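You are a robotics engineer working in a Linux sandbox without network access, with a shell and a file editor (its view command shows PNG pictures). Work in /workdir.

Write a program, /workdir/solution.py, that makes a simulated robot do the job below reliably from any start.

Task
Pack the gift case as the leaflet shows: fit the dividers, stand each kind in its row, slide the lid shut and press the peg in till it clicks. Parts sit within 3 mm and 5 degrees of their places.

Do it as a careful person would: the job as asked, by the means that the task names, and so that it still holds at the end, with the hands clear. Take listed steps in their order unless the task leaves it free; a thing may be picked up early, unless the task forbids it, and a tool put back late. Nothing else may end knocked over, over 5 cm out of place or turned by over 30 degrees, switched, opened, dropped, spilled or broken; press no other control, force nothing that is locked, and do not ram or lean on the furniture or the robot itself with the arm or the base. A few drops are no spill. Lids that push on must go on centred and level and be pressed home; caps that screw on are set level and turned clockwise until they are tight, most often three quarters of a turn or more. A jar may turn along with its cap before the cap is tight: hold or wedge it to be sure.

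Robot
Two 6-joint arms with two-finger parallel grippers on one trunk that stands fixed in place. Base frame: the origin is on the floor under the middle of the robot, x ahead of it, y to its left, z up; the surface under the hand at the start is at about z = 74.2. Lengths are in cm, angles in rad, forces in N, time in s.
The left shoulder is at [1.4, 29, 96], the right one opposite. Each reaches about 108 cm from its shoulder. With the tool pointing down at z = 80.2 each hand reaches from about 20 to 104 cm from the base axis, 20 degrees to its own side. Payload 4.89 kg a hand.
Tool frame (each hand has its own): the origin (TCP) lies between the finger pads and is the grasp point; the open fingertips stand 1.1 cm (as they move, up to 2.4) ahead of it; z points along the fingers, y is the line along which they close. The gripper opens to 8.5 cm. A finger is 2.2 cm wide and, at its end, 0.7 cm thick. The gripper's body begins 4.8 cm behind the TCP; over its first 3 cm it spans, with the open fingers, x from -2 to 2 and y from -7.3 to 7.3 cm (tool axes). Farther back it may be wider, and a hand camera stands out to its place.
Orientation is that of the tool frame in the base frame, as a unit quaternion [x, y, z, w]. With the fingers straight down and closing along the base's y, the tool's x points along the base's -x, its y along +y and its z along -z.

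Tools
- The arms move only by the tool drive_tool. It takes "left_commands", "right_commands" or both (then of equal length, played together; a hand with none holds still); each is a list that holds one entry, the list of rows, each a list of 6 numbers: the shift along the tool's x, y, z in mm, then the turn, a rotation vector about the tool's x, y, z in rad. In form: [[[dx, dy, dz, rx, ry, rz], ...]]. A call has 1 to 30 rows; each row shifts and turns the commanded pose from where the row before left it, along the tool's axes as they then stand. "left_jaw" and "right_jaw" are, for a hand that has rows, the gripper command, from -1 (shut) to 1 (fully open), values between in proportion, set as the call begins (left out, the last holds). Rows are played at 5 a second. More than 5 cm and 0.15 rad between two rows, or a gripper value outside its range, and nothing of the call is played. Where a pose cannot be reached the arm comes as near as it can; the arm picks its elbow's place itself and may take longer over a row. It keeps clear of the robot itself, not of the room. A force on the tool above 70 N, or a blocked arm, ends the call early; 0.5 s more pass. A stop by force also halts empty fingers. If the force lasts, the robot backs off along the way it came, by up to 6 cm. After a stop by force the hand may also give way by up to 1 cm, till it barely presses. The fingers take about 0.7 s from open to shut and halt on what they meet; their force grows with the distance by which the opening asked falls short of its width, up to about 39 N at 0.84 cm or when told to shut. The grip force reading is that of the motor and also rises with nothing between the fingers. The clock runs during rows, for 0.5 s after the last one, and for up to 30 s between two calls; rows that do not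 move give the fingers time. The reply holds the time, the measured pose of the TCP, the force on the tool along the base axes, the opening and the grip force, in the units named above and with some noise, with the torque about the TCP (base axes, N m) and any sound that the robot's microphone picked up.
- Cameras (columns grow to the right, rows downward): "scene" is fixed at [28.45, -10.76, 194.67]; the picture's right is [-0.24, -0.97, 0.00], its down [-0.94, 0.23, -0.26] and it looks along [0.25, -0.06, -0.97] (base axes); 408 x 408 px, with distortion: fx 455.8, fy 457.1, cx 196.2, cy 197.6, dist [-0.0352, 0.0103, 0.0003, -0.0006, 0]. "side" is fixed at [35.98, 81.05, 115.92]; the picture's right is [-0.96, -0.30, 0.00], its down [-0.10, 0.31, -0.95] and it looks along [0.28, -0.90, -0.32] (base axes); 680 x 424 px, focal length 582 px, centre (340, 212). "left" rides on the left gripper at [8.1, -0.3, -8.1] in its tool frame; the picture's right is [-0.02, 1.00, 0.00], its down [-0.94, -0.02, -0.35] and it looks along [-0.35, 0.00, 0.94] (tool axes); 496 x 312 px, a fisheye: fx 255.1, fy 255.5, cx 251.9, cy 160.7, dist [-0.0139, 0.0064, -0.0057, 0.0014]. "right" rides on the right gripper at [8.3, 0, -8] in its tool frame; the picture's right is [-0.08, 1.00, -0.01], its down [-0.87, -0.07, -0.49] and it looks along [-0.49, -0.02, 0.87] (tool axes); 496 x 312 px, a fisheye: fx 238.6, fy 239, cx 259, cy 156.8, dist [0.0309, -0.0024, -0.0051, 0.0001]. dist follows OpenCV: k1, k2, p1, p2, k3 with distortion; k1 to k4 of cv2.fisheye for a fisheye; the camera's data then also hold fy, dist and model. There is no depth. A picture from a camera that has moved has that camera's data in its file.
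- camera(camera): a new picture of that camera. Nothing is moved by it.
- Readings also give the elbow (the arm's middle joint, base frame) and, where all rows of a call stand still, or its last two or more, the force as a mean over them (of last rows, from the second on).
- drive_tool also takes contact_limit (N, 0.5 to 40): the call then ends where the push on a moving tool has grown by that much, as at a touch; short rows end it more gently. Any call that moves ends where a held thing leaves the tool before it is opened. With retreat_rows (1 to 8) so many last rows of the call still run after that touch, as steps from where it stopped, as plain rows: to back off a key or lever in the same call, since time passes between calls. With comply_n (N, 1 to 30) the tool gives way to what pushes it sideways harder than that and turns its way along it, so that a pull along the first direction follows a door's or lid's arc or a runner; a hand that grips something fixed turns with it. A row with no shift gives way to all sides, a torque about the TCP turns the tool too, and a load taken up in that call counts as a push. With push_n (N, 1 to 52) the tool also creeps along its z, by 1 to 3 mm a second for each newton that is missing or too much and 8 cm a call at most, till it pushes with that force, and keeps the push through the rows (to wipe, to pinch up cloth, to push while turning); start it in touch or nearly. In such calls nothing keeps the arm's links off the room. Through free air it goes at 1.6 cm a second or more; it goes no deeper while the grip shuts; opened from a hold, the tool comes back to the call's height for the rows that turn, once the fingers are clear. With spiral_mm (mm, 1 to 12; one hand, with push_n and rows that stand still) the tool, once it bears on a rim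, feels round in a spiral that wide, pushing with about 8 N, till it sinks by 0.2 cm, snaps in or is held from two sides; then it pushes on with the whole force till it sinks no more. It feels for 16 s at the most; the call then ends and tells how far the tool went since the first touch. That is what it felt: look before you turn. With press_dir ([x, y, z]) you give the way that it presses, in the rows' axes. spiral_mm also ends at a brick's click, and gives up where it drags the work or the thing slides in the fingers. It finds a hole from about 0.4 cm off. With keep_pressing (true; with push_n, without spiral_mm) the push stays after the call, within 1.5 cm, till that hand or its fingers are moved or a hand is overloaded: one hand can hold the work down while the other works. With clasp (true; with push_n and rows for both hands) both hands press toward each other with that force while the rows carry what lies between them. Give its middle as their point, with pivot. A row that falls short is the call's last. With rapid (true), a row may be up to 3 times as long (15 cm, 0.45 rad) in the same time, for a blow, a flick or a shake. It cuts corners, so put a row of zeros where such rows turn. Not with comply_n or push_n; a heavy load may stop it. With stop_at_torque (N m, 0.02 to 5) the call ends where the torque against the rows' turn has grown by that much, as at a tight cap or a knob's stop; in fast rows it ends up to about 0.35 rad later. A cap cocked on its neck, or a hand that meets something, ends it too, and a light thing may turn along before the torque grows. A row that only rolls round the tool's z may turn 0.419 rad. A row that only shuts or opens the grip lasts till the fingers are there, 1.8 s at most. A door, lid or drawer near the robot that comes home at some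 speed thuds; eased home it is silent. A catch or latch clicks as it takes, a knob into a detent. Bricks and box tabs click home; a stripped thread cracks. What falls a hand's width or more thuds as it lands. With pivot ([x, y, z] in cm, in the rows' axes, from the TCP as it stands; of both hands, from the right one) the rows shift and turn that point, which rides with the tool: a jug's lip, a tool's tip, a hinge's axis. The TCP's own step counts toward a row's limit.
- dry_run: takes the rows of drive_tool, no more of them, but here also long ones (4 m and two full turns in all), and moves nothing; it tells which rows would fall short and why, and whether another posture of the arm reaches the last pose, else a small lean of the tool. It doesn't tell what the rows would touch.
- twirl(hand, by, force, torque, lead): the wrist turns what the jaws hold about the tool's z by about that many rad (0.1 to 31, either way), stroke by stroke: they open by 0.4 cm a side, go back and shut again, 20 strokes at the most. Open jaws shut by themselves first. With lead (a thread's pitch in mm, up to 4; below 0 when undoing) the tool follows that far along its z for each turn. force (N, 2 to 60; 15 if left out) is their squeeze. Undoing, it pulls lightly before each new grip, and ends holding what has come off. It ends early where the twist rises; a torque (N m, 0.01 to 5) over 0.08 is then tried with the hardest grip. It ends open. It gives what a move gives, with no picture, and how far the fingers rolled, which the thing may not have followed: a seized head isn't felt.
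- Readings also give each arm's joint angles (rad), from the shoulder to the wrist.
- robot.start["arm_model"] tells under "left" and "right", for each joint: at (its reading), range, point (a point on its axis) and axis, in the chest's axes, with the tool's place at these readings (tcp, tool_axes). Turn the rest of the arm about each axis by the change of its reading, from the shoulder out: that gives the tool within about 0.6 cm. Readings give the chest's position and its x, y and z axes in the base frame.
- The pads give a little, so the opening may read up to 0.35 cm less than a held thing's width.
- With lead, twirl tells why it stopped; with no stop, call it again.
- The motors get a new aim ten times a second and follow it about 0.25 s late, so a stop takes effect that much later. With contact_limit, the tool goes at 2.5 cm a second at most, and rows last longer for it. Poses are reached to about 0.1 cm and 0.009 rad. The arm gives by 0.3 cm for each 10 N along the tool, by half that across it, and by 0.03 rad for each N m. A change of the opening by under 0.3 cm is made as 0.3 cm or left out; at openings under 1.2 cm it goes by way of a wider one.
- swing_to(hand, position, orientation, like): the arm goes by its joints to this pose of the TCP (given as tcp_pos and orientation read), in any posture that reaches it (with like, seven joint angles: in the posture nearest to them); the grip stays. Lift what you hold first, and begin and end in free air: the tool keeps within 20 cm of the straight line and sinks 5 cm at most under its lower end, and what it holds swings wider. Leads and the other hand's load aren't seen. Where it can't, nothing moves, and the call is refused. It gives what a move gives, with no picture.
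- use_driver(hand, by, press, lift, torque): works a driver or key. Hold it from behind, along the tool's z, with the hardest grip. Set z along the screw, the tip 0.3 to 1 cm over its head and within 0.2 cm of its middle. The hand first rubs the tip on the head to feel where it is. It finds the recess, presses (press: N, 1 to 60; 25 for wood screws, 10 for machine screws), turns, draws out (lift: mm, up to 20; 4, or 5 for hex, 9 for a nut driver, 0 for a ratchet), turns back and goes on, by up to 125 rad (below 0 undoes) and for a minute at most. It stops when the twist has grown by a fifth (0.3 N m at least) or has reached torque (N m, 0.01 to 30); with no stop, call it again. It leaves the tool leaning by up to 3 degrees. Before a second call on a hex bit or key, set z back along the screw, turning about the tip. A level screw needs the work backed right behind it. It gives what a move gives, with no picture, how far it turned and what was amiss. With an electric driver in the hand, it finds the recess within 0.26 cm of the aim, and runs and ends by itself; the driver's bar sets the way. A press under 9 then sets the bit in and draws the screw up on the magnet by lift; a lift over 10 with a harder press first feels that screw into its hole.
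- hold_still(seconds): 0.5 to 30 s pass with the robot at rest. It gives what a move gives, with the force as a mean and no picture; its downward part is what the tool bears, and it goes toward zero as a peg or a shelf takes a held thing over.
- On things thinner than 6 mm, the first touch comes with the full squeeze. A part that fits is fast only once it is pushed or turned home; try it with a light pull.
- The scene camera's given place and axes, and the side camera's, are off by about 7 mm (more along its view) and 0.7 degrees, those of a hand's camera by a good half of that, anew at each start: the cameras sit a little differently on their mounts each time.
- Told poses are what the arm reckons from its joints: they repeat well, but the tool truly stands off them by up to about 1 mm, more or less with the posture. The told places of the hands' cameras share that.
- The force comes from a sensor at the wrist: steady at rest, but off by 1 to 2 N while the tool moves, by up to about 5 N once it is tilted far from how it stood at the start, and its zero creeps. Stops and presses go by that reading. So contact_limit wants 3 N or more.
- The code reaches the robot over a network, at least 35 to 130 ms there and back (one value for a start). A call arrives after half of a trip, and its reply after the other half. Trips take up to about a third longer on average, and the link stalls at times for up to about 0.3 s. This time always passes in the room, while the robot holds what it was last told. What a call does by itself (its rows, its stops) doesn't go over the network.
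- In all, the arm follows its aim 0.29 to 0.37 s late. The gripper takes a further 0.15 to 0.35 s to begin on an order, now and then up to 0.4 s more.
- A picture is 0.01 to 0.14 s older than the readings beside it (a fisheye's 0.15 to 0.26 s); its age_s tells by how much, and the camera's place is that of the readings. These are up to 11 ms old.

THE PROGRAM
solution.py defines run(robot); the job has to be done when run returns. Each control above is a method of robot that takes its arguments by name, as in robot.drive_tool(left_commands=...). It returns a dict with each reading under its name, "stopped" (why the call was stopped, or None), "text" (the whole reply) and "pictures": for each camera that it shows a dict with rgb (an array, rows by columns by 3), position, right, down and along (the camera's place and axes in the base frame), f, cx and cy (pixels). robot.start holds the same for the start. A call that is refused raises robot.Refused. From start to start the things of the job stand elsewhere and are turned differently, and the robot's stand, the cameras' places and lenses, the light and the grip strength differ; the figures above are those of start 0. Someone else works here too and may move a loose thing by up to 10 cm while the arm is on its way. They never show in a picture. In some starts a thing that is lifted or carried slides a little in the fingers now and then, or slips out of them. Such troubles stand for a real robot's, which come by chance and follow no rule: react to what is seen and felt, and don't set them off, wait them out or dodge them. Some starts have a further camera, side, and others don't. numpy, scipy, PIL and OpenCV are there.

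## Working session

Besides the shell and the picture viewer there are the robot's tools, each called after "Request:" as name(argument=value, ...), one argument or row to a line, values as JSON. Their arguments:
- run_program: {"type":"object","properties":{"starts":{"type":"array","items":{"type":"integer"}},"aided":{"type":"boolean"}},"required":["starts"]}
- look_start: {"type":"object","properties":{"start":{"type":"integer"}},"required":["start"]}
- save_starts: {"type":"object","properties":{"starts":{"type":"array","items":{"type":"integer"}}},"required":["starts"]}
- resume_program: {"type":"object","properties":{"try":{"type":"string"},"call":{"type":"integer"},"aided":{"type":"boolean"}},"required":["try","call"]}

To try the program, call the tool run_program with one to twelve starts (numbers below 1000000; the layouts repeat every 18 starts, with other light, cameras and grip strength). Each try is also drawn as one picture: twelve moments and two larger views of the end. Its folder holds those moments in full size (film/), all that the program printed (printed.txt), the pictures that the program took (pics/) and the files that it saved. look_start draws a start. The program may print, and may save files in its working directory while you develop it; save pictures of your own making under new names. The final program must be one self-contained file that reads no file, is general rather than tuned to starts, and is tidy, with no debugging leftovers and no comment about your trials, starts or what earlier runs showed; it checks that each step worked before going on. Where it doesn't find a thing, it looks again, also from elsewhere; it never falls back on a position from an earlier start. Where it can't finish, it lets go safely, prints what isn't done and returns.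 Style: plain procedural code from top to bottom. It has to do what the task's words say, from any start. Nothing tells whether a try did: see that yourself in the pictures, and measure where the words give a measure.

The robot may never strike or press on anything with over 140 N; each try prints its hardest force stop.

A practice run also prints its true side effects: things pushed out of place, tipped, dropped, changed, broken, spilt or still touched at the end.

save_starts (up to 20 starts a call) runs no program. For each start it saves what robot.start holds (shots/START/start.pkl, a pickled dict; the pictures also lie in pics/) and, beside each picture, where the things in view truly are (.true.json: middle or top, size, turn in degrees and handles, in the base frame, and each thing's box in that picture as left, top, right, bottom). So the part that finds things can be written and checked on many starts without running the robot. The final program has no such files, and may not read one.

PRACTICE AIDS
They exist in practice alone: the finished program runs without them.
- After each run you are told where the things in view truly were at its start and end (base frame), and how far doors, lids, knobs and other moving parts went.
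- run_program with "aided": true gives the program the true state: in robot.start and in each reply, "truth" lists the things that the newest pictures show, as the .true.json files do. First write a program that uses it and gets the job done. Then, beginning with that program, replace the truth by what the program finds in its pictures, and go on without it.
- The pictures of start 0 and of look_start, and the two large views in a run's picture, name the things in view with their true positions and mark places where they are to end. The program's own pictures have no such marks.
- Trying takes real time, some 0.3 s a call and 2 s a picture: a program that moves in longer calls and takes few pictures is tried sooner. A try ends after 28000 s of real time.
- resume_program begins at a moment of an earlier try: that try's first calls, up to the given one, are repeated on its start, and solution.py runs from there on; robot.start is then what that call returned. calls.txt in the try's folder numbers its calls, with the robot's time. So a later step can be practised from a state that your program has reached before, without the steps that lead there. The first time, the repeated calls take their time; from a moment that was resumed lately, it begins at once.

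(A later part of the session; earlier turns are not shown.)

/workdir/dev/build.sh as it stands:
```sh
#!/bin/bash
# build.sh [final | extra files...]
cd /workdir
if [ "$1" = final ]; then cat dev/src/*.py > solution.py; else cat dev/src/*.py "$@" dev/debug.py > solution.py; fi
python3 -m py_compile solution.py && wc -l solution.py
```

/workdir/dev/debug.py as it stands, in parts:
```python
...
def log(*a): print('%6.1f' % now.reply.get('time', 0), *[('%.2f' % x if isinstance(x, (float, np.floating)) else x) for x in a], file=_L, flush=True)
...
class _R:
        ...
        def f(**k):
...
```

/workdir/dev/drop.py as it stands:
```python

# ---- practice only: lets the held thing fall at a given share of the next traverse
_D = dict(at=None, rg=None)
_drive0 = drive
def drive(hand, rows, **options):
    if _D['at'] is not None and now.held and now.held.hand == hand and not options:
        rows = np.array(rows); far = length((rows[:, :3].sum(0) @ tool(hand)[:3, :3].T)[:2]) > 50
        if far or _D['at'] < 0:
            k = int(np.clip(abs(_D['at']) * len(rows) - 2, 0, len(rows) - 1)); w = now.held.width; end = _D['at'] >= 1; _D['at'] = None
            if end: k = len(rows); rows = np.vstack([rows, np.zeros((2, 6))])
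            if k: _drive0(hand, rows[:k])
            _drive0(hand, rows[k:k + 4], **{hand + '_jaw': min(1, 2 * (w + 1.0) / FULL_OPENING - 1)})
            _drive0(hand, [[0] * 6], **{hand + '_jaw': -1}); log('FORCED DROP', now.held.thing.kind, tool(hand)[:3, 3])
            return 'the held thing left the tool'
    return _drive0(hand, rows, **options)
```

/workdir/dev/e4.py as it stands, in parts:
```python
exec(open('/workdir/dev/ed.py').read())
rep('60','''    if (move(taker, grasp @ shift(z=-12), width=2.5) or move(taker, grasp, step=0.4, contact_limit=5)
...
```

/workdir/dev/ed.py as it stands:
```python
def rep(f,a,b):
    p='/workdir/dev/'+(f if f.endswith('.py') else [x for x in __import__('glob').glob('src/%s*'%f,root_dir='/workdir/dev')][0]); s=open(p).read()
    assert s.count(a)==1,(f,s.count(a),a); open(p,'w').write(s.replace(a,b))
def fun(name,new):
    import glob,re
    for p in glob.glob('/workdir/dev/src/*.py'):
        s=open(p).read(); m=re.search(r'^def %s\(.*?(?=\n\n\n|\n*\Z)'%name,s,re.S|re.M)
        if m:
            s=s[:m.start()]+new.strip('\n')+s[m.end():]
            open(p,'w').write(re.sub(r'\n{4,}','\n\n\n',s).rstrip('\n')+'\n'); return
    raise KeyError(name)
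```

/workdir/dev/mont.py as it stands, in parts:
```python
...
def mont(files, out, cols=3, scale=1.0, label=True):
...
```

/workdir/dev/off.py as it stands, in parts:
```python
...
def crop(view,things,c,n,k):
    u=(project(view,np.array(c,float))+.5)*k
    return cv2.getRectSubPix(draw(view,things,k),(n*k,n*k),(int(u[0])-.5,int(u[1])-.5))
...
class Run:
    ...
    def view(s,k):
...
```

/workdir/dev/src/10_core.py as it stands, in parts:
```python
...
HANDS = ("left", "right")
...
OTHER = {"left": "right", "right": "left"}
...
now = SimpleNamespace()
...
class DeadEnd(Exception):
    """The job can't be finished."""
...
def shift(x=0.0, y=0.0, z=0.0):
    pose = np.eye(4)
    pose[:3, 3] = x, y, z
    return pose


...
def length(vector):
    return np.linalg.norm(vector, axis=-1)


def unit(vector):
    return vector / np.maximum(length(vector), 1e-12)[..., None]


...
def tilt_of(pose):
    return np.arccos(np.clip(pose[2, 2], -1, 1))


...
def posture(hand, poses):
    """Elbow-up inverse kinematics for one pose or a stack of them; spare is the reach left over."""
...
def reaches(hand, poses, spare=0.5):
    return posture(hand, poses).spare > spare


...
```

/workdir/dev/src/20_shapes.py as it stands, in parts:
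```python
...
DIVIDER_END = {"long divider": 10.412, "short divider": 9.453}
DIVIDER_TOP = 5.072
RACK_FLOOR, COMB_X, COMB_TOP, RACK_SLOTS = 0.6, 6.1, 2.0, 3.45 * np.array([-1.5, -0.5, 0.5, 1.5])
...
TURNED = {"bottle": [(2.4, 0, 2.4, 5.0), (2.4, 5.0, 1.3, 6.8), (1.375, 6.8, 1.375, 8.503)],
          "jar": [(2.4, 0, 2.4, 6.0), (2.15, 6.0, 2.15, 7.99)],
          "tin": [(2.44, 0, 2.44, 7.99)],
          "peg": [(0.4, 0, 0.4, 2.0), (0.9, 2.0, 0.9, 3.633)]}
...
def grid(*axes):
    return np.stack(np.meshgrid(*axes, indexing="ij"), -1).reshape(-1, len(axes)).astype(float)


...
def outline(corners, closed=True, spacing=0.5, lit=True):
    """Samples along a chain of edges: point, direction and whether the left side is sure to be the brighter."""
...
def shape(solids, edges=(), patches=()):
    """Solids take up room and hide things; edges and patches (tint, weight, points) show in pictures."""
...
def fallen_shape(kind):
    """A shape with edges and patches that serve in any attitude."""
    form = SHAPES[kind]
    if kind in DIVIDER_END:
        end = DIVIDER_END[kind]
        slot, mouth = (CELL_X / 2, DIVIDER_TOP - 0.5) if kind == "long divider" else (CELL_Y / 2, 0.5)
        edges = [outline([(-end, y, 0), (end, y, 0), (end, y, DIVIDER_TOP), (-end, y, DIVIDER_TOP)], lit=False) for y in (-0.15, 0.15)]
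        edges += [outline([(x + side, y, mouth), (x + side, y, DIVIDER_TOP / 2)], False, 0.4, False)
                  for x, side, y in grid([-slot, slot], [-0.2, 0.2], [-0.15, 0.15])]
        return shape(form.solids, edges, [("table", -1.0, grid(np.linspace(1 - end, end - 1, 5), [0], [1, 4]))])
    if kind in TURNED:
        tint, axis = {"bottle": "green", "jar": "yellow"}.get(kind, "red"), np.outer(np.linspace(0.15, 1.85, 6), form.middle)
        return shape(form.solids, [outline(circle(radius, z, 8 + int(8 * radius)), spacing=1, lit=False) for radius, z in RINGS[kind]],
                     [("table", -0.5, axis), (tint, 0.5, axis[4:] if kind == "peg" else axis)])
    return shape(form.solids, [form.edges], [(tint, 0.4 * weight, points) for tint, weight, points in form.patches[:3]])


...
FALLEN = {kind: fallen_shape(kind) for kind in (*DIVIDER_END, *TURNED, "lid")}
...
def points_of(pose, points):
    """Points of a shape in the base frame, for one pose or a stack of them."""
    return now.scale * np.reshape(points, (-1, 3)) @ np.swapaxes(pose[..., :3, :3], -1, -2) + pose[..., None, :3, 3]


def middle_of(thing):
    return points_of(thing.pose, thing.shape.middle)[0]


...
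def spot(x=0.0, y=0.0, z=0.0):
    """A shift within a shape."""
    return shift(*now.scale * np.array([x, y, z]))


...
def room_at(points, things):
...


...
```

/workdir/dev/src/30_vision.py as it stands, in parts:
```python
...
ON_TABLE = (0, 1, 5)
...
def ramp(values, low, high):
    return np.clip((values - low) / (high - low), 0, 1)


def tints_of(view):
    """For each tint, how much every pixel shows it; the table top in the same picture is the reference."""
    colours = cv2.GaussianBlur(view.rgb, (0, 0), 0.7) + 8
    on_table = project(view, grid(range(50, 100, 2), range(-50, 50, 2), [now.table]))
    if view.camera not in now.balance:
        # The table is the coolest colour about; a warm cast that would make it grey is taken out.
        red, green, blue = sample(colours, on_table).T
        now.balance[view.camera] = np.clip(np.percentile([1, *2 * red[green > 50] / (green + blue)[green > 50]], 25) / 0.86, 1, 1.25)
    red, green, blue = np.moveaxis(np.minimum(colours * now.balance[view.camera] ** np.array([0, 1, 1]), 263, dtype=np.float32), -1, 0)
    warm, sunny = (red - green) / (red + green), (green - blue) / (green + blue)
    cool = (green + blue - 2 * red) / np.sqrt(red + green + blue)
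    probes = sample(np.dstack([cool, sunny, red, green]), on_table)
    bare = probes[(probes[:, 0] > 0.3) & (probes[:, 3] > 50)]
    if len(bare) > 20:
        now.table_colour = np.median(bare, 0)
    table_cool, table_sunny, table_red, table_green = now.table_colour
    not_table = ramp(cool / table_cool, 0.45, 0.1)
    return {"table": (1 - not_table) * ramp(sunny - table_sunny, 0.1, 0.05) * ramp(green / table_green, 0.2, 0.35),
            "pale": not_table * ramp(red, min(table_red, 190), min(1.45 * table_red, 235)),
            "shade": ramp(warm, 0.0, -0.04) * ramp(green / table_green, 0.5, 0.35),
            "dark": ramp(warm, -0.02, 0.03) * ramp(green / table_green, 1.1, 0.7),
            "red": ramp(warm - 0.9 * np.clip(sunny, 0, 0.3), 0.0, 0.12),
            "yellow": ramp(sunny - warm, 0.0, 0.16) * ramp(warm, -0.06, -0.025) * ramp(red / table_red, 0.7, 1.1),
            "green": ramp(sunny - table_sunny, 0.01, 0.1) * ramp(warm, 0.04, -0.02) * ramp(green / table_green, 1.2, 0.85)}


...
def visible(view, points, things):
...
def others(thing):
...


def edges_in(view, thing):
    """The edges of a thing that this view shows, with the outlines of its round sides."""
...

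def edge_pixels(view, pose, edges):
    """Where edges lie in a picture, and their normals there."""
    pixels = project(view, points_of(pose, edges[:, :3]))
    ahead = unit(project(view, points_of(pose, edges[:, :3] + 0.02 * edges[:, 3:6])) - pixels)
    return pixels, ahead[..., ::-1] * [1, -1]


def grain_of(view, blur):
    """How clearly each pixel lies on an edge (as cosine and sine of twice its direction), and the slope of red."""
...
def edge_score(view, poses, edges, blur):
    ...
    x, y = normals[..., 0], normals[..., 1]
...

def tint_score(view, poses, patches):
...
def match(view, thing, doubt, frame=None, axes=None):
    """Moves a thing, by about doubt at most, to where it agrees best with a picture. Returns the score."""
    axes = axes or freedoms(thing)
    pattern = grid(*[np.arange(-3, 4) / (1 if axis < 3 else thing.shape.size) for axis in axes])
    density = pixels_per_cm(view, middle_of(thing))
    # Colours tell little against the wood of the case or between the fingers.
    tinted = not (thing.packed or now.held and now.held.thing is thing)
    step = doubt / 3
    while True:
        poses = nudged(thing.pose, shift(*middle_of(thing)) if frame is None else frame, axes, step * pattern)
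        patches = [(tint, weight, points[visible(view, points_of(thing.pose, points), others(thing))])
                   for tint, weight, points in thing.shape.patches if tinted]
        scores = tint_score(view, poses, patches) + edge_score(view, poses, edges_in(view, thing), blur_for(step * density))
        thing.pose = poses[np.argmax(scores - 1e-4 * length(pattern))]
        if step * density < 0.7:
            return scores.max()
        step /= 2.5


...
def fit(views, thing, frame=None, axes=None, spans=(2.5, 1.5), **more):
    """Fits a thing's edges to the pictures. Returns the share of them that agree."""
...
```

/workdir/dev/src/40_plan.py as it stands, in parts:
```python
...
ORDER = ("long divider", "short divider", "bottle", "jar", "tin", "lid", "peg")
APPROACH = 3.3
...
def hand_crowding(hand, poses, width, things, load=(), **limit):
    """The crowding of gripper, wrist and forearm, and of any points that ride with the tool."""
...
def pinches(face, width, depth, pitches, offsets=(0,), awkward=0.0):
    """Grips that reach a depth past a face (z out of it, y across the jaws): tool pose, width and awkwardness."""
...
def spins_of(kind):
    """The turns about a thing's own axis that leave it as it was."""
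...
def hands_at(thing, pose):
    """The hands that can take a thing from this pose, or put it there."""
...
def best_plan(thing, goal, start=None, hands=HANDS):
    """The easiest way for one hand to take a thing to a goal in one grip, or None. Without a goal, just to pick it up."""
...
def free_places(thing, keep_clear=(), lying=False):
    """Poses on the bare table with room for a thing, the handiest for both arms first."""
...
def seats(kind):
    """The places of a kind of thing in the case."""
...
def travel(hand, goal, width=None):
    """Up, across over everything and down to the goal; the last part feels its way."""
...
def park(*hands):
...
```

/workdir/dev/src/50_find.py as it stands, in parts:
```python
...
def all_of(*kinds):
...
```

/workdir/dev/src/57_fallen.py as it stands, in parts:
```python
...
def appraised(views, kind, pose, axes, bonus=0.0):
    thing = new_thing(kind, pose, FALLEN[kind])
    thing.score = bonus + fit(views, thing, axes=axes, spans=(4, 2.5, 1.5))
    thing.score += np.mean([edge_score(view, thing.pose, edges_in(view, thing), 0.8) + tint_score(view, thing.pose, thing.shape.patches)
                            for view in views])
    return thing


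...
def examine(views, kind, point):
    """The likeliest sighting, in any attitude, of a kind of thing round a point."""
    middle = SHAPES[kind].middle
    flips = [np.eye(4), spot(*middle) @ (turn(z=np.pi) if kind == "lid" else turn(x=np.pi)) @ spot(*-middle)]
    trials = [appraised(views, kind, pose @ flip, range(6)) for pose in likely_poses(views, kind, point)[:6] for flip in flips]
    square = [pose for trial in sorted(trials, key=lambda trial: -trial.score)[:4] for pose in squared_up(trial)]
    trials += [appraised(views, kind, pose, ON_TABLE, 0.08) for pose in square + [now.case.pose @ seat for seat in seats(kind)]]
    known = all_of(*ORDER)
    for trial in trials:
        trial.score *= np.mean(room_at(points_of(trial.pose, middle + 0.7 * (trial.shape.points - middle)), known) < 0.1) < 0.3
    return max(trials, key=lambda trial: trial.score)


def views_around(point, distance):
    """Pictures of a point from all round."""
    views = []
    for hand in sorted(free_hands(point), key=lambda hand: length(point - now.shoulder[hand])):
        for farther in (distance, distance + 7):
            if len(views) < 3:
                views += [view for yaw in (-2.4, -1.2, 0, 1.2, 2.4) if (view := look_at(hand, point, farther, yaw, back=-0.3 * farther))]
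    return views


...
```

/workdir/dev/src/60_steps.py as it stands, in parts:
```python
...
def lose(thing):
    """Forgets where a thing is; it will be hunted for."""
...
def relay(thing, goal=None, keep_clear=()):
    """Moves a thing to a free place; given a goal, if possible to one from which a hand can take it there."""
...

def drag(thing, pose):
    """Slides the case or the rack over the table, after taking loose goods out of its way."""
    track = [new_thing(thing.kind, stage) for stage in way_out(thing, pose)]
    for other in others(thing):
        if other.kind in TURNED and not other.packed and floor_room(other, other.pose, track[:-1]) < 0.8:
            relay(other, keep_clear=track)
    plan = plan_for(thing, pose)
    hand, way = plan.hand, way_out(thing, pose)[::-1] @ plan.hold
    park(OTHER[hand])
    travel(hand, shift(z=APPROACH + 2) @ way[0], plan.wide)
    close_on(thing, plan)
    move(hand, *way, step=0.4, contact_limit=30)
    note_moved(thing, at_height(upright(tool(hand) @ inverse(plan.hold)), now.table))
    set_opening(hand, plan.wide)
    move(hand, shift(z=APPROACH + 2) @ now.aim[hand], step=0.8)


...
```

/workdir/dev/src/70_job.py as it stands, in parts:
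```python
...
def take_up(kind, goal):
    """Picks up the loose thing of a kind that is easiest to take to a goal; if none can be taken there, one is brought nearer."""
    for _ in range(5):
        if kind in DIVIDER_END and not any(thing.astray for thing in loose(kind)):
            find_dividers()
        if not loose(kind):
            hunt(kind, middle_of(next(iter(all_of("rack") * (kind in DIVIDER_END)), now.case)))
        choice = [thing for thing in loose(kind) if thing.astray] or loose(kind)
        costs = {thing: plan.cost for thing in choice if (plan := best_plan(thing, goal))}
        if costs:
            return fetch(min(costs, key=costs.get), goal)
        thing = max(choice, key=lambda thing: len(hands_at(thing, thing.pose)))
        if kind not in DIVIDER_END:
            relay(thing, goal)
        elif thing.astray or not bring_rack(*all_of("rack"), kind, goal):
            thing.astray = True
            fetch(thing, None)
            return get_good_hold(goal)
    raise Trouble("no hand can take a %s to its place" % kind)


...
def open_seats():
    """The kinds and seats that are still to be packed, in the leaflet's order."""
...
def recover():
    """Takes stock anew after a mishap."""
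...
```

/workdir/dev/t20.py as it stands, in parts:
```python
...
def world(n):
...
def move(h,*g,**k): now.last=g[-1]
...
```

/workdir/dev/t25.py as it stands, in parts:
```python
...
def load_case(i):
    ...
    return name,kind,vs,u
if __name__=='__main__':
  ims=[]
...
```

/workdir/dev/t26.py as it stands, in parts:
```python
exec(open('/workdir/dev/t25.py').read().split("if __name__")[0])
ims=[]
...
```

```bash
cd /workdir && cat > dev/t28.py <<'E'
exec(open('/workdir/dev/t20.py').read().split("if __name__")[0])
for n in (222,223,224):
  out=[]
  for trial in range(12):
    world(n); OUT=[]; rg=np.random.default_rng(trial); t=all_of('long divider')[0]; t.astray=True; t.shape=FALLEN[t.kind]
    t.pose=rg.choice(free_places(t,lying=True)[:600]); p=best_plan(t,None)
    out.append('%s/%.1f'%(p and '%.1f'%p.cost,room_at(points_of(t.pose,t.shape.points),others(t)).min()))
  print(n,out)
E
python3 dev/t28.py
```

```text
222 ['None/4.7', '5.1/7.4', 'None/2.1', '5.2/7.1', 'None/4.7', '5.5/4.6', '5.8/1.6', '5.1/14.0', '5.4/3.6', '5.1/10.3', '5.3/5.4', '5.2/10.9']
223 ['None/4.1', '5.2/3.6', 'None/4.2', 'None/3.7', 'None/3.1', '5.3/2.6', 'None/1.8', 'None/1.6', 'None/4.4', '5.1/7.8', 'None/4.3', '5.3/3.3']
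224 ['None/9.0', '5.8/3.4', '5.3/3.1', '5.2/7.3', '5.1/3.1', '5.3/4.0', '5.3/1.1', '5.2/4.3', '5.2/4.0', '5.3/3.3', '5.4/3.1', '5.3/1.9']
```

```bash
cd /workdir && python3 - <<'E'
exec(open('/workdir/dev/ed.py').read())
rep('60','''def drag(thing, pose):''','''def slide_clear(thing):
    """Slides a lying thing that the fingers can't get round into the open, with the shut fingertips on its top."""
    round_, around = thing.kind in TURNED, others(thing)
    top = shift(*points_of(thing.pose, [0, 0, 2.7])[0]) @ spot(z=max(TURNED[thing.kind])[0] if round_ else 0.15)
    presses = np.array([press for spin in spins_of("peg")[::3] for press, _, _ in pinches(top @ spin, 0, 0, (0, 0.25, 0.5))])
    offsets = grid(np.arange(-18, 19, 1.5), np.arange(-18, 19, 1.5), [0])
    # Across its axis a round thing would only roll away from under the fingers.
    offsets = offsets[abs(unit(offsets) @ thing.pose[:3, 2]) >= 0.93 * round_]
    points = points_of(shift(z=0.3) @ thing.pose, thing.shape.points)
    for offset in offsets[np.argsort(length(offsets))]:
        room = room_at(points + np.linspace(0, 1, 12)[:, None, None] * offset, around).min(1)
        if room.min() < min(room[0], 0) - 0.1 or not hands_at(thing, shift(*offset - unit(offset)) @ thing.pose):
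            continue
        for hand in HANDS:
            cost = presses[:, 2, 2] + sum(np.where(reaches(hand, poses), hand_crowding(hand, shift(z=0.2) @ poses, 0, around), np.inf)
                                          + 0.02 * abs(posture(hand, poses).roll) for poses in (presses, shift(*offset) @ presses))
            if np.isfinite(cost).any():
                press = presses[np.argmin(cost)]
                park(OTHER[hand])
                travel(hand, shift(z=2) @ press, 0)
                move(hand, shift(z=-0.6) @ press, step=0.1, contact_limit=4)
                move(hand, shift(z=-0.15) @ now.aim[hand], shift(*offset[:2], -0.15) @ now.aim[hand], step=0.3, contact_limit=15)
                return move(hand, shift(z=APPROACH) @ now.aim[hand], step=0.8)


def drag(thing, pose):''')
rep('70','''        if kind not in DIVIDER_END:
            relay(thing, goal)
''','''        if tilt_of(thing.pose) > 0.5 and not hands_at(thing, thing.pose):
            slide_clear(thing)
            lose(thing)
            recover()
        elif kind not in DIVIDER_END:
            relay(thing, goal)
''')
E
cat > dev/x6.py <<'E'

# ---- practice only: forced drops within the real job
_X = dict(n=0, done=set())
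_close_on6, _pack6 = close_on, pack
def close_on(thing, plan):
    _close_on6(thing, plan); k = len(open_seats()); rg = _X['rg']
    if thing.kind in ORDER and k not in _X['done']:
        _X['done'].add(k)
        if rg.random() < _P.get(thing.kind, 0): _D['at'] = -rg.uniform(.3, .99) if rg.random() < 0.25 else rg.uniform(0, 1.05)
def pack(kind, seat, regrip):
    if kind == _STOP: raise DeadEnd('test over')
    _X.setdefault('rg', np.random.default_rng(int(abs(now.table) * 1e5)))
    _pack6(kind, seat, regrip)
E
echo "_P={'long divider':1,'short divider':1}; _STOP='bottle'" > dev/xp.py; dev/build.sh dev/drop.py dev/xp.py dev/x6.py
```

```text
2089 solution.py
```

Request:
run_program(
  starts=[270,271],
  aided=true,
)

```text
start 270: the program ran to its end; ended at 2641 s after 1473 calls; force stops 0; side effects: none; picture: runs/020_start270/film.png
truly, at the start (base frame, cm): pine gift case middle [68.7, -19.2, 80.1], turned -174.0 degrees; long divider middle [72.9, 13.4, 77.5], turned 59.0 degrees; short divider middle [79.1, 9.7, 77.5], turned 59.0 degrees; long divider middle [76.0, 11.6, 77.5], turned 59.0 degrees; short divider middle [82.2, 7.8, 77.5], turned 59.0 degrees; small oil bottle middle [56.7, -40.6, 78.7], turned -120.0 degrees; small oil bottle middle [54.6, 10.3, 78.7], turned -176.0 degrees; small oil bottle middle [49.4, -60.1, 78.7], turned -92.0 degrees; small honey jar middle [47.7, -25.6, 78.4], turned 116.0 degrees; small honey jar middle [62.3, -1.0, 78.4], turned -65.0 degrees; small honey jar middle [49.3, 2.5, 78.4], turned -4.0 degrees; round paprika tin middle [62.3, 11.6, 78.4], turned -122.0 degrees; round paprika tin middle [48.4, -8.0, 78.4], turned 81.0 degrees; round paprika tin middle [56.5, 24.1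, 78.4], turned -169.0 degrees; sliding lid middle [73.6, -56.2, 75.7], turned 161.0 degrees; red locking peg middle [64.1, -38.5, 75.2], turned -110.0 degrees
truly, at the end (base frame, cm): pine gift case middle [68.7, -19.2, 80.1], turned -174.0 degrees; long divider middle [72.9, 13.4, 77.5], turned 59.0 degrees; short divider middle [79.1, 9.7, 77.5], turned 59.0 degrees; long divider middle [76.0, 11.6, 77.5], turned 59.0 degrees; short divider middle [82.2, 7.8, 77.5], turned 59.0 degrees; small oil bottle middle [56.7, -40.6, 78.7], turned -120.0 degrees; small oil bottle middle [54.6, 10.3, 78.7], turned -176.0 degrees; small oil bottle middle [49.4, -60.1, 78.7], turned -92.0 degrees; small honey jar middle [47.7, -25.6, 78.4], turned 116.0 degrees; small honey jar middle [62.3, -1.0, 78.4], turned -65.0 degrees; small honey jar middle [49.3, 2.5, 78.4], turned -4.0 degrees; round paprika tin middle [62.3, 11.6, 78.4], turned -122.0 degrees; round paprika tin middle [48.4, -8.0, 78.4], turned 81.0 degrees; round paprika tin middle [56.5, 24.1, 78.4], turned -169.0 degrees; sliding lid middle [71.0, -59.7, 75.7], turned 165.0 degrees; red locking peg middle [64.1, -38.5, 75.2], turned -110.0 degrees
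Stopped: the case can't be measured. Not done: long divider, long divider, short divider, short divider, bottle, bottle, bottle, jar, jar, jar, tin, tin, tin, lid, peg, locking.

start 271: the program ran to its end; ended at 6195 s after 3079 calls; force stops 0; side effects: yd case cross1 on the floor; yd case cross2 on the floor; picture: runs/020_start271/film.png
truly, at the start (base frame, cm): pine gift case middle [67.5, 7.0, 80.1], turned -90.0 degrees; long divider middle [67.2, 31.3, 77.6], turned 92.0 degrees; short divider middle [74.2, 31.5, 77.6], turned 92.0 degrees; long divider middle [70.7, 31.4, 77.6], turned 92.0 degrees; short divider middle [77.6, 31.6, 77.6], turned 92.0 degrees; small oil bottle middle [45.6, 39.2, 78.7], turned -119.0 degrees; small oil bottle middle [54.0, 36.8, 78.7], turned 7.0 degrees; small oil bottle middle [50.3, -31.8, 78.7], turned 24.0 degrees; small honey jar middle [49.0, -15.6, 78.4], turned 60.0 degrees; small honey jar middle [58.5, -15.0, 78.4], turned -58.0 degrees; small honey jar middle [83.3, 37.7, 78.4], turned 37.0 degrees; round paprika tin middle [84.2, 27.0, 78.4], turned -162.0 degrees; round paprika tin middle [50.7, 4.9, 78.4], turned 23.0 degrees; round paprika tin middle [50.4, 18.4, 78.4], turned 10.0 degrees; sliding lid middle [85.0, -29.9, 75.8], turned 110.0 degrees; red locking peg middle [50.9, -23.2, 75.3], turned -138.0 degrees
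truly, at the end (base frame, cm): pine gift case middle [67.0, 7.1, 80.1], turned -89.0 degrees; long divider middle [63.7, 7.4, 77.8], turned 91.0 degrees; short divider middle [32.4, -8.4, 0.6], turned 167.0 degrees; long divider middle [70.3, 7.5, 77.8], turned 91.0 degrees; short divider middle [30.1, -3.6, 2.9], turned -140.0 degrees; small oil bottle middle [45.6, 39.2, 78.7], turned -119.0 degrees; small oil bottle middle [54.0, 36.8, 78.7], turned 7.0 degrees; small oil bottle middle [50.3, -31.8, 78.7], turned 24.0 degrees; small honey jar middle [49.0, -15.6, 78.4], turned 60.0 degrees; small honey jar middle [58.5, -15.0, 78.4], turned -58.0 degrees; small honey jar middle [83.3, 37.7, 78.4], turned 37.0 degrees; round paprika tin middle [84.2, 27.0, 78.4], turned -162.0 degrees; round paprika tin middle [50.7, 4.9, 78.4], turned 22.0 degrees; round paprika tin middle [50.4, 18.4, 78.4], turned 10.0 degrees; sliding lid middle [85.0, -29.9, 75.8], turned 110.0 degrees; red locking peg middle [50.9, -23.2, 75.3], turned -138.0 degrees
Stopped: no hand can take the short divider to its place. Not done: short divider, short divider, bottle, bottle, bottle, jar, jar, jar, tin, tin, tin, lid, peg, locking.
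```

```bash
cd /workdir
head -14 runs/020_start270/log.txt | cut -c1-220; echo; grep -v "touch\|survey\|  case \|locate" runs/020_start271/log.txt | head -70 | cut -c1-170
```

```text
  11.8 survey pic 1 case(70,-19|2.4) lid(75,-56|4.1) leaf(96,-5|3.7) rack(79,10|2.4) long(84,8|10.7) long(80,9|10.7) long(77,11|10.7) long(74,13|10.7) jar(64,-1|3.3) jar(49,-26|3.3) tin(64,11|3.2) jar(51,2|3.2) tin(58,24
 127.7 calibrated 1.0467 74.19 0.97 [ 0.04  0.02 -0.04] [-0.02 -0.01  0.01] err [-0.04  0.06 -0.04] yaw -0.3 tilt 0.0/0 [ 0.36  0.15 -0.05 -0.34 -0.36 -0.31] [-0.16  0.32 -0.47  0.13 -0.08  0.12]
 129.2 survey pic 17 case(69,-19|1.0) lid(74,-56|4.1) leaf(95,-5|3.5) rack(78,11|2.4) long(83,9|10.7) long(80,10|10.7) long(77,12|10.7) long(73,14|10.7) jar(62,-1|3.3) jar(48,-26|3.3) tin(62,12|3.3) jar(49,2|3.2) tin(57,
 145.2   dividers pic 18 l 2.87 err [-0.    0.08 -0.02] yaw -0 s 2.81 err [-0.04  0.05 -0.02] yaw -0 l 2.78 err [-0.02  0.02 -0.02] yaw -0 s 2.73 err [-0.09  0.04 -0.02] yaw -0
 145.2 FETCH long divider [72.9  13.48]
 158.9   locate tin right pic 19 True 2.69 err [ 0.03  0.1  -0.02] tilt 0.0/0
 158.9   locate long divider right pic 19 True 1.89 err [-0.    0.08 -0.02] yaw -0.4 tilt 0.0/0
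 167.2   locate tin right pic 20 True 2.42 err [-0.03  0.13 -0.02] tilt 0.0/0
 167.2   locate long divider right pic 20 True 1.91 err [ 0.01  0.08 -0.02] yaw -0.4 tilt 0.0/0
 172.7  gripped long divider right cost 1.02 w 0.31 0.32 slack 1.40 hold [-1.05  0.    5.23] [ 0.  0. -1.]
 175.4 FORCED DROP long divider [72.32 12.54 83.38]
 176.6 !! TROUBLE the long divider has slipped out of the fingers (pic 20)
 185.5   case right pic 21 0.97 err [-0.06  0.04 -0.04] yaw -0.4 tilt 0.0/0
 185.5 HUNT long divider [72.86 13.43 80.81]

 130.3 calibrated 1.0096 74.40 0.94 [ 0.01 -0.    0.  ] [-0.02  0.01  0.01] err [ 0.02  0.04 -0.04] yaw 0.4 tilt 0.0/0 [ 0.43 -0.17  0.87  0.26 -0.2   0.12] [ 0.   -0.04 
 147.8   dividers pic 18 s 2.91 err [-0.09  0.12 -0.04] yaw -0 s 2.84 err [-0.02  0.01 -0.04] yaw -0 l 2.68 err [-0.03  0.2  -0.04] yaw -0 l 2.62 err [-0.07  0.13 -0.04] 
 147.8 FETCH long divider [67.17 31.5 ]
 165.7  gripped long divider left cost 1.03 w 0.30 0.32 slack 1.40 hold [-1.01  0.    5.13] [ 0.  0. -1.]
 168.4 FORCED DROP long divider [67.19 30.49 83.47]
 169.6 !! TROUBLE the long divider has slipped out of the fingers (pic 20)
 179.7 HUNT long divider [67.17 31.45 80.83]
 212.6   EXAMINE long divider [67.17 31.45 78.4 ] pics 23 27 score 1.53 at [-25.01  -0.2    3.38] err [-0.07  1.09  0.18] yaw -0.5 tilt 1.2/0
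 255.8   EXAMINE long divider [67.13 32.39 77.78] pics 28 32 score 1.42 at [-26.6   -0.25   2.56] err [-0.13  2.67 -0.64] yaw -0.5 tilt 0.0/0
 274.7 FETCH long divider [67.07 33.97]
 292.6 !! TROUBLE the long divider is not where it was (pic 35)
 301.5 HUNT long divider [67.11 33.97 76.96]
 334.8   EXAMINE long divider [67.11 33.97 78.4 ] pics 38 42 score 1.20 at [-22.51   5.84   8.81] err [ 2.49 -1.5   5.6 ] yaw 28.5 tilt 62.8/0
 377.6   EXAMINE long divider [73.19 29.9  83.2 ] pics 43 47 score 1.17 at [-22.62   3.42   6.17] err [ 0.07 -1.42  2.97] yaw -5.7 tilt 42.1/0
 396.1 FETCH long divider [70.55 31.68]
 425.6 !! TROUBLE the fingers missed the long divider (pic 50)
 433.6 HUNT long divider [71.46 27.03 83.28]
 466.8   EXAMINE long divider [71.46 27.03 78.4 ] pics 53 57 score 1.26 at [-24.93   6.61   6.91] err [3.22 0.96 3.71] yaw -15.5 tilt 60.8/0
 508.9   EXAMINE long divider [73.92 32.36 81.31] pics 58 62 score 0.48 at [-1.38  3.29  3.37] err [  0.09 -22.61   0.17] yaw -0.6 tilt 0.0/0
 552.0   EXAMINE long divider [67.51  7.38 78.4 ] pics 63 67 score 0.23 at [-0.53  3.43  3.37] err [  0.24 -23.47   0.17] yaw -2.3 tilt 0.0/0
 593.0   EXAMINE long divider [55.9  37.16 78.4 ] pics 68 72 score 1.45 at [-22.6   -0.15   5.71] err [-0.02 -1.33  2.51] yaw 13.7 tilt 38.8/0
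 636.1   EXAMINE long divider [67.18 29.97 80.11] pics 73 77 score 1.65 at [-21.65  -0.14   2.56] err [-0.   -2.27 -0.64] yaw -0.5 tilt 0.0/0
 654.7 FETCH long divider [67.2  29.03]
 677.9  gripped long divider left cost 0.92 w 0.30 0.32 slack 1.40 hold [-1.01  0.    5.13] [ 0.  0. -1.]
 686.7   brought pic 81 err [-0.04 -2.27 -0.57] yaw 0.4 tilt 0.2/0
 693.1   lower 3.73 [ 0.7 -0.7  0.1]
 693.1 !! TROUBLE the long divider does not go down (pic 81)
 737.3   INSPECT pic 86 0.79 slid [-3.35 -0.    2.02] [ 0.   32.77  0.  ] err [-0.01  0.06  0.01] yaw -0.5 tilt 33.1/33
 737.3   HAND OVER from left [ 7.57 -0.    5.13] [ 0.  0. -1.]
 785.4   INSPECT pic 89 0.82 slid [0.05 0.   0.  ] [-0.   -0.27 -0.  ] err [ 0.01 -0.03 -0.02] yaw 0.2 tilt 0.1/0
 796.0   brought pic 90 err [ 0.02 -0.02  0.03] yaw 0.1 tilt 0.2/0
 807.2   lower -0.01 [ 0.1 -0.3  0.1]
 816.6 PLACED long divider 0.03
 826.8   dividers pic 92 s 3.27 err [-0.01  0.16 -0.04] yaw 0. s 3.23 err [-0.03 -0.01 -0.04] yaw 0. l 2.57 err [-0.09  0.32 -0.04] yaw 0.
 826.8 FETCH long divider [70.61 31.72]
 844.5  gripped long divider left cost 1.05 w 0.30 0.32 slack 1.40 hold [-1.01  0.    5.13] [ 0.  0. -1.]
 847.5 FORCED DROP long divider [70.64 30.75 83.51]
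 848.7 !! TROUBLE the long divider has slipped out of the fingers (pic 94)
 857.3 HUNT long divider [70.6  31.73 80.92]
 890.4   EXAMINE long divider [70.6  31.73 78.4 ] pics 97 101 score 1.19 at [-20.77   3.26   8.23] err [-0.09 -3.25  5.02] yaw 1.7 tilt 41.6/0
 932.0   EXAMINE long divider [70.61 28.15 82.62] pics 102 106 score 1.14 at [-21.4    3.23   8.4 ] err [-0.12 -2.61  5.2 ] yaw 4.7 tilt 60.1/0
 975.3   EXAMINE long divider [67.51  7.36 78.4 ] pics 107 111 score 0.22 at [0.91 3.39 3.37] err [ 6.7  -0.82 -0.03] yaw 1.7 tilt 0.0/0
1015.8   EXAMINE long divider [55.25 37.5  78.4 ] pics 112 116 score 1.44 at [-22.92   7.84   4.37] err [ 4.48 -1.06  1.17] yaw 6.4 tilt 38.6/0
1057.8   EXAMINE long divider [75.18 30.34 78.77] pics 117 121 score 1.38 at [-21.9    2.88   3.32] err [-0.48 -2.12  0.12] yaw -0.2 tilt 168.8/0
1076.0 FETCH long divider [70.72 29.34]
1101.5  gripped long divider left cost 1.59 w 0.30 0.44 slack 1.40 hold [-1.01  0.   -0.01] [ 0. -0.  1.]
1117.5   INSPECT pic 127 0.66 slid [-0.53 -0.   -0.12] [-0.   -1.34  0.  ] err [ 0.04  0.02 -0.04] yaw 0.1 tilt 178.5/1
1117.5   HAND OVER from left [9.92 0.   2.56] [-1.  0. -0.]
1166.7   INSPECT pic 130 0.76 slid [-0.07 -0.    0.02] [ 0.    0.21 -0.  ] err [-0.01  0.01  0.03] yaw 17.9 tilt 90.0/90
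1166.7   HAND OVER from right [-1.01  0.    5.13] [ 0.  0. -1.]
1211.4   INSPECT pic 133 0.64 slid [ 0.04 -0.   -0.02] [0.   0.04 0.  ] err [ 0.05 -0.01  0.  ] yaw -0.2 tilt 0.3/180
1223.0   brought pic 134 err [ 0.06  0.06 -0.04] yaw -0.4 tilt 0.1/180
1234.1   lower 0.00 [0.5 0.1 0.5]
1243.5 PLACED long divider 0.07
1249.0   dividers pic 136 s 3.19 err [-0.07  0.01 -0.04] yaw 0. s 3.12 err [ 0.18  0.14 -0.04] yaw 0.
1249.0 FETCH short divider [73.38 31.64]
1267.6  gripped short divider left cost 1.23 w 0.30 0.32 slack 1.40 hold [-1.01  0.    5.13] [ 0.  0. -1.]
1270.3    SOUND heard thud
1273.5 FORCED DROP short divider [71.48 25.25 94.23]
1273.5 !! TROUBLE the left hand was stopped on its way: the held thing left the tool (pic 138)
1281.0 HUNT short divider [71.96 26.11 98.87]
1314.7   EXAMINE short divider [71.96 26.11 78.4 ] pics 141 145 score 1.31 at [-24.38   9.14   8.46] err [-0.55  0.2   5.26] yaw -15.0 tilt 131.4/4
1357.5   EXAMINE short divider [76.45 31.8  82.86] pics 146 150 score 1.21 at [-22.85   9.53   5.89] err [-0.15 -1.33  2.69] yaw 0.0 tilt 145.9/4
1375.4 FETCH short divider [76.85 28.84]
1405.2 !! TROUBLE the fingers missed the short divider (pic 153)
1413.2 HUNT short divider [76.99 28.67 81.86]
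1445.9   EXAMINE short divider [76.99 28.67 78.4 ] pics 156 160 score 1.31 at [-25.69   9.52   6.03] err [-0.19  1.53  2.83] yaw -0.1 tilt 41.4/4
1488.2   EXAMINE short divider [76.81 33.13 80.43] pics 161 165 score 1.16 at [-22.97   9.51   5.78] err [-0.18 -1.2   2.58] yaw -0.8 tilt 149.6/4
1506.1 FETCH short divider [76.78 31.7 ]
1517.2 !! TROUBLE the short divider is not where it was (pic 167)
```

```bash
cd /workdir && cat > dev/t29.py <<'E'
# all EXAMINE calls of runs, offline
exec(open('/workdir/dev/t25.py').read().split("if __name__")[0])
def exams(name):
    return [(name,m[1],np.array(m[2].split(),float),int(m[3]),int(m[4])) for m in re.finditer(r'EXAMINE (.*?) \[(.*?)\] pics (\d+) (\d+)',open('runs/%s/log.txt'%name).read())]
RUNS={}
def load_exam(name,a):
    _,kind,p,a,b=[e for e in exams(name) if e[3]==a][0]
    if name not in RUNS: RUNS[name]=Run(name)
    R=RUNS[name]; vs=[R.view(k) for k in range(a,b+1)]
    T=[u for k in range(a,b+1) for u in R.pics[k]['truth'] or [] if kind in u['name'].replace('sliding','') and room_at(np.array(u['centre']),all_of(kind))>0.6]
    return kind,p,vs,(T[0] if T else None)
if __name__=='__main__':
    ims=[]
    for s in sys.argv[2:]:
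        kind,p,vs,u=load_exam(sys.argv[1],int(s)); print(kind,u and (u['centre'],u['tilt']))
        ims+=[crop(v,[],u['centre'] if u else p,240,1) for v in vs[:5]]
    mont(ims,'v/a.png',5,1)
E
python3 dev/t29.py 020_start271 23 141; grep -v "touch\|survey\|  case \|locate" runs/020_start271/log.txt | tail -n +71 | grep -v EXAMINE | cut -c1-130 | head -50;  grep  "TROUBLE" runs/020_start270/log.txt | cut -c1-150 | uniq -f 1 -w 30 | head
```

```text
long divider ([67.2, 31.3, 77.6], 0)
short divider ([74.0, 32.0, 76.6], 90)
1524.6 HUNT short divider [76.82 30.4  81.43]
1649.3 HUNT short divider [74.01 31.99 76.56]
1773.2 HUNT short divider [74.07 33.1  76.57]
1867.0 FETCH short divider [71.59 34.21]
1899.1  gripped short divider left cost 4.39 w 5.12 5.40 slack 2.40 hold [7.57 1.99 2.56] [ 0. -1. -0.]
1915.4   INSPECT pic 211 0.54 slid [-2.15  0.03 -0.82] [36.5   0.15 -0.64] err [-2.01  1.   -1.58] yaw 1.1 tilt 126.6/87
1915.4   HAND OVER from left [-1.01  0.    5.13] [ 0.  0. -1.]
1957.5   INSPECT pic 214 0.50 slid [-0.1   0.19 -0.17] [ 4.35 -0.67 -1.04] err [-2.17  1.21 -1.66] yaw 1.2 tilt 131.3/85
1957.5   HAND OVER from left [-1.01  0.    5.13] [ 0.  0. -1.]
1994.6    SOUND heard thud, thud, thud
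2000.0 !! TROUBLE the short divider has slipped out of the fingers (pic 217)
2009.7 HUNT short divider [ 46.12   1.45 106.97]
2526.2 HUNT short divider [72.31  6.72 78.34]
2925.2 FETCH short divider [56.63  6.85]
2950.8 !! TROUBLE the fingers missed the short divider (pic 325)
2957.8 HUNT short divider [56.65  3.61 82.15]
3432.7 HUNT short divider [75.59  5.54 80.27]
4548.7 HUNT short divider [76.91  5.78 83.  ]
5609.1 FETCH short divider [76.74  7.73]
5636.6 !! TROUBLE the fingers missed the short divider (pic 631)
5644.0 HUNT short divider [76.7  13.28 83.89]
6090.4 FETCH short divider [62.75  6.93]
6090.4 !! TROUBLE no hand can take the short divider to its place (pic 684)
6108.3 FETCH short divider [62.77  6.87]
6108.3 !! TROUBLE no hand can take the short divider to its place (pic 686)
6126.3 FETCH short divider [62.79  6.87]
6126.3 !! TROUBLE no hand can take the short divider to its place (pic 688)
6142.8 FETCH short divider [62.79  6.87]
6142.8 !! TROUBLE no hand can take the short divider to its place (pic 690)
6160.7 FETCH short divider [62.76  6.89]
6160.7 !! TROUBLE no hand can take the short divider to its place (pic 692)
6176.6 FETCH short divider [62.77  6.89]
6176.6 !! TROUBLE no hand can take the short divider to its place (pic 694)
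6194.5 FETCH short divider [62.77  6.88]
6194.5 !! TROUBLE no hand can take the short divider to its place (pic 696)
6194.5 END cpu 1643.76
 176.6 !! TROUBLE the long divider has slipped out of the fingers (pic 20)
 801.3 !! TROUBLE the long divider is not where it was (pic 94)
1195.7 !! TROUBLE the fingers missed the long divider (pic 143)
1289.3 !! TROUBLE the long divider is not where it was (pic 155)
2494.4 !! TROUBLE the case can't be measured (pic 290)
```

View /workdir/v/a.png

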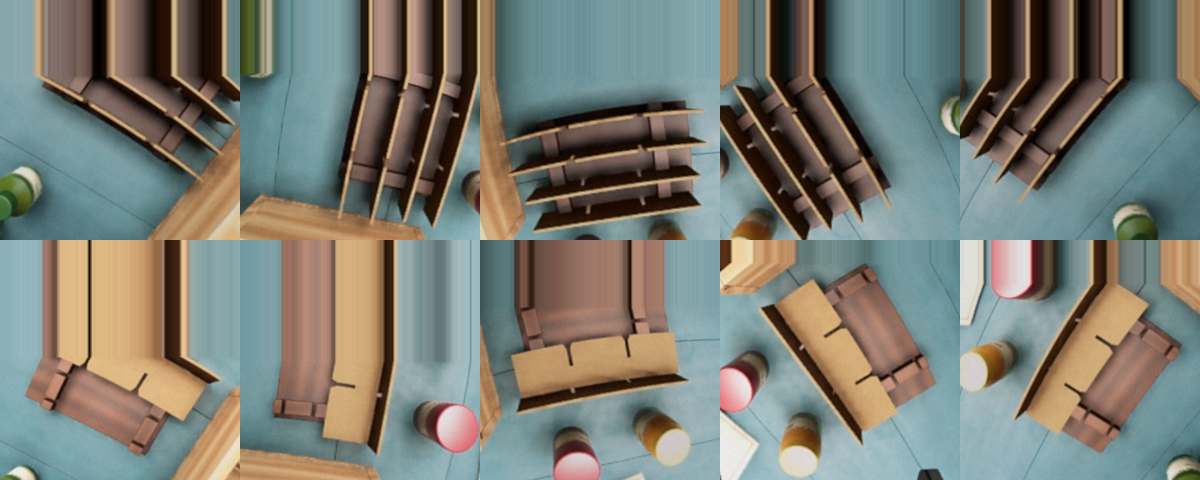

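```bash
cd /workdir && python3 - <<'E'
exec(open('/workdir/dev/ed.py').read())
rep('57','back=-0.3 * farther','back=0.45 * farther - 4')
rep('20','''        edges = [outline([(-end, y, 0), (end, y, 0), (end, y, DIVIDER_TOP), (-end, y, DIVIDER_TOP)], lit=False) for y in (-0.15, 0.15)]
        edges += [outline([(x + side, y, mouth), (x + side, y, DIVIDER_TOP / 2)], False, 0.4, False)
                  for x, side, y in grid([-slot, slot], [-0.2, 0.2], [-0.15, 0.15])]
        return shape(form.solids, edges, [("table", -1.0, grid(np.linspace(1 - end, end - 1, 5), [0], [1, 4]))])
''','''        # Long straight edges abound, so the ends and slots are given as much say as they have.
        edges = [outline([(-end, y, z), (end, y, z)], False, 1.2, False) for y, z in grid([-0.15, 0.15], [0, DIVIDER_TOP])]
        edges += [outline([(x, y, 0.2), (x, y, DIVIDER_TOP)], False, 0.35, False) for x, y in grid([-end, end], [-0.15, 0.15])]
        edges += [outline([(x + side, y, mouth), (x + side, y, DIVIDER_TOP / 2)], False, 0.4, False)
                  for x, side, y in grid([-slot, slot], [-0.2, 0.2], [-0.15, 0.15])]
        face = grid([1.2 - end, -6.5, -5, -1.7, 0, 1.7, 5, 6.5, end - 1.2], [0], [1, 2, 3, 4])
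        return shape(form.solids, edges, [("table", -1.0, face[::3]), ("busy", -1.0, face)])
''')
rep('30','''            "shade": ramp(''','''            "busy": cv2.dilate(length(grain_of(view, 0.8)[..., :2]), np.ones((3, 3))),
            "shade": ramp(''')
rep('57','''    thing.score += np.mean([edge_score(view, thing.pose, edges_in(view, thing), 0.8) + tint_score(view, thing.pose, thing.shape.patches)
''','''    thing.score += np.mean([edge_score(view, thing.pose, edges_in(view, thing), 0.8) + tint_score(view, thing.pose, patches_in(view, thing))
''')
rep('30','''        patches = [(tint, weight, points[visible(view, points_of(thing.pose, points), others(thing))])
                   for tint, weight, points in thing.shape.patches if tinted]
''','''        patches = patches_in(view, thing) if tinted else []
''')
rep('30','''def edge_pixels(''','''def patches_in(view, thing):
    return [(tint, weight, points[visible(view, points_of(thing.pose, points), others(thing))])
            for tint, weight, points in thing.shape.patches]


def edge_pixels(''')
rep('57','''    trials += [appraised(views, kind, pose, ON_TABLE, 0.08) for pose in square + [now.case.pose @ seat for seat in seats(kind)]]
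''','''    trials += [appraised(views, kind, pose, ON_TABLE, 0.08) for pose in square + [now.case.pose @ seat for seat in seats(kind)]]
    trials += [appraised(views, kind, rack.pose @ spot(*slot), range(6)) for rack in all_of("rack")
               for slot in grid([-1.5, -0.5, 0.5, 1.5], RACK_SLOTS, [RACK_FLOOR]) if kind in DIVIDER_END]
''')
E
cat > dev/t30.py <<'E'
# evaluates examine on a list of items: int = old case, 'run:pic' = exam
exec(open('/workdir/dev/t29.py').read().split("if __name__=='__main__':\n    ims")[0])
from multiprocessing import Pool
def one(it):
    if isinstance(it,int):
        name,kind,vs,u=load_case(it); p=np.r_[u['centre'][:2]+np.random.default_rng(it).normal(0,3,2),now.table+5]
    else: kind,p,vs,u=load_exam(*it)
    t0=time.time(); b=examine(vs,kind,p); f=fit(vs,b,axes=(),spans=(1.5,)); e=np.mean([edge_score(v,b.pose,edges_in(v,b),.8) for v in vs])
    return '%s %s %.2f(%.2f %.2f) e%.1f t%d/%s'%(it if isinstance(it,int) else it[0][-3:]+':%d'%it[1],kind[:2],b.score,f,e,length(middle_of(b)-u['centre']) if u else 99,np.degrees(tilt_of(b.pose)),u and u['tilt']),[crop(v,[b],middle_of(b),200,1) for v in vs[1:4:2]]
if __name__=='__main__':
    r=Pool(2).map(one,eval(sys.argv[1]),1); print(' | '.join(x[0] for x in r)); mont([i for x in r for i in x[1]],'v/a.png',8,1)
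E
time python3 dev/t30.py "[4,8,9,10,25,26,40,41,42,43,44,45]+[('020_start271',k) for k in (23,28,38,43,97,102,141,146,156,161)]+[(e[0],e[3]) for e in exams('020_start271') if e[3]>220][:40:4]"
```

```text
4 sh 1.30(0.72 0.66) e0.0 t88/88 | 8 lo 0.92(0.47 0.49) e0.7 t91/92 | 9 sh 1.60(0.89 0.71) e0.1 t91/92 | 10 sh 1.57(0.91 0.67) e0.1 t89/91 | 25 lo 0.86(0.61 0.40) e20.0 t91/0 | 26 lo 1.58(0.87 0.75) e0.0 t91/92 | 40 lo 1.43(0.86 0.59) e0.1 t117/117 | 41 lo 1.44(0.77 0.70) e0.1 t49/45 | 42 lo 1.78(0.96 0.84) e0.0 t90/90 | 43 sh 1.59(0.90 0.71) e0.1 t45/45 | 44 lo 1.58(0.83 0.75) e0.3 t49/45 | 45 lo 1.45(0.81 0.64) e0.3 t49/45 | 271:23 lo 0.84(0.58 0.46) e7.7 t12/0 | 271:28 lo 0.46(0.78 0.65) e1.7 t0/0 | 271:38 lo 0.46(0.86 0.65) e1.6 t1/0 | 271:43 lo 0.63(0.54 0.32) e17.6 t89/0 | 271:97 lo 1.20(0.86 0.34) e4.9 t6/0 | 271:102 lo 1.29(0.82 0.39) e5.0 t6/0 | 271:141 sh 1.54(0.93 0.72) e0.0 t89/90 | 271:146 sh 1.49(0.92 0.74) e0.0 t90/90 | 271:156 sh 1.53(0.94 0.74) e0.0 t88/90 | 271:161 sh 1.51(0.91 0.74) e0.0 t89/90 | 271:225 sh 1.12(0.80 0.32) e89.2 t65/88 | 271:245 sh 0.52(0.35 0.26) e72.8 t86/88 | 271:265 sh 0.51(0.32 0.17) e73.9 t90/88 | 271:288 sh 0.81(0.44 0.45) e82.3 t90/90 | 271:308 sh 1.21(0.82 0.60) e82.2 t80/90 | 271:333 sh 0.92(0.51 0.46) e82.2 t90/90 | 271:353 sh 1.46(0.92 0.54) e87.0 t11/90 | 271:373 sh 0.78(0.61 0.07) e93.7 t61/90 | 271:396 sh 0.69(0.48 0.47) e88.5 t108/90 | 271:416 sh 0.23(0.20 0.03) e96.6 t5/90
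real	5m13.707s
user	9m12.489s
sys	0m53.299s
```

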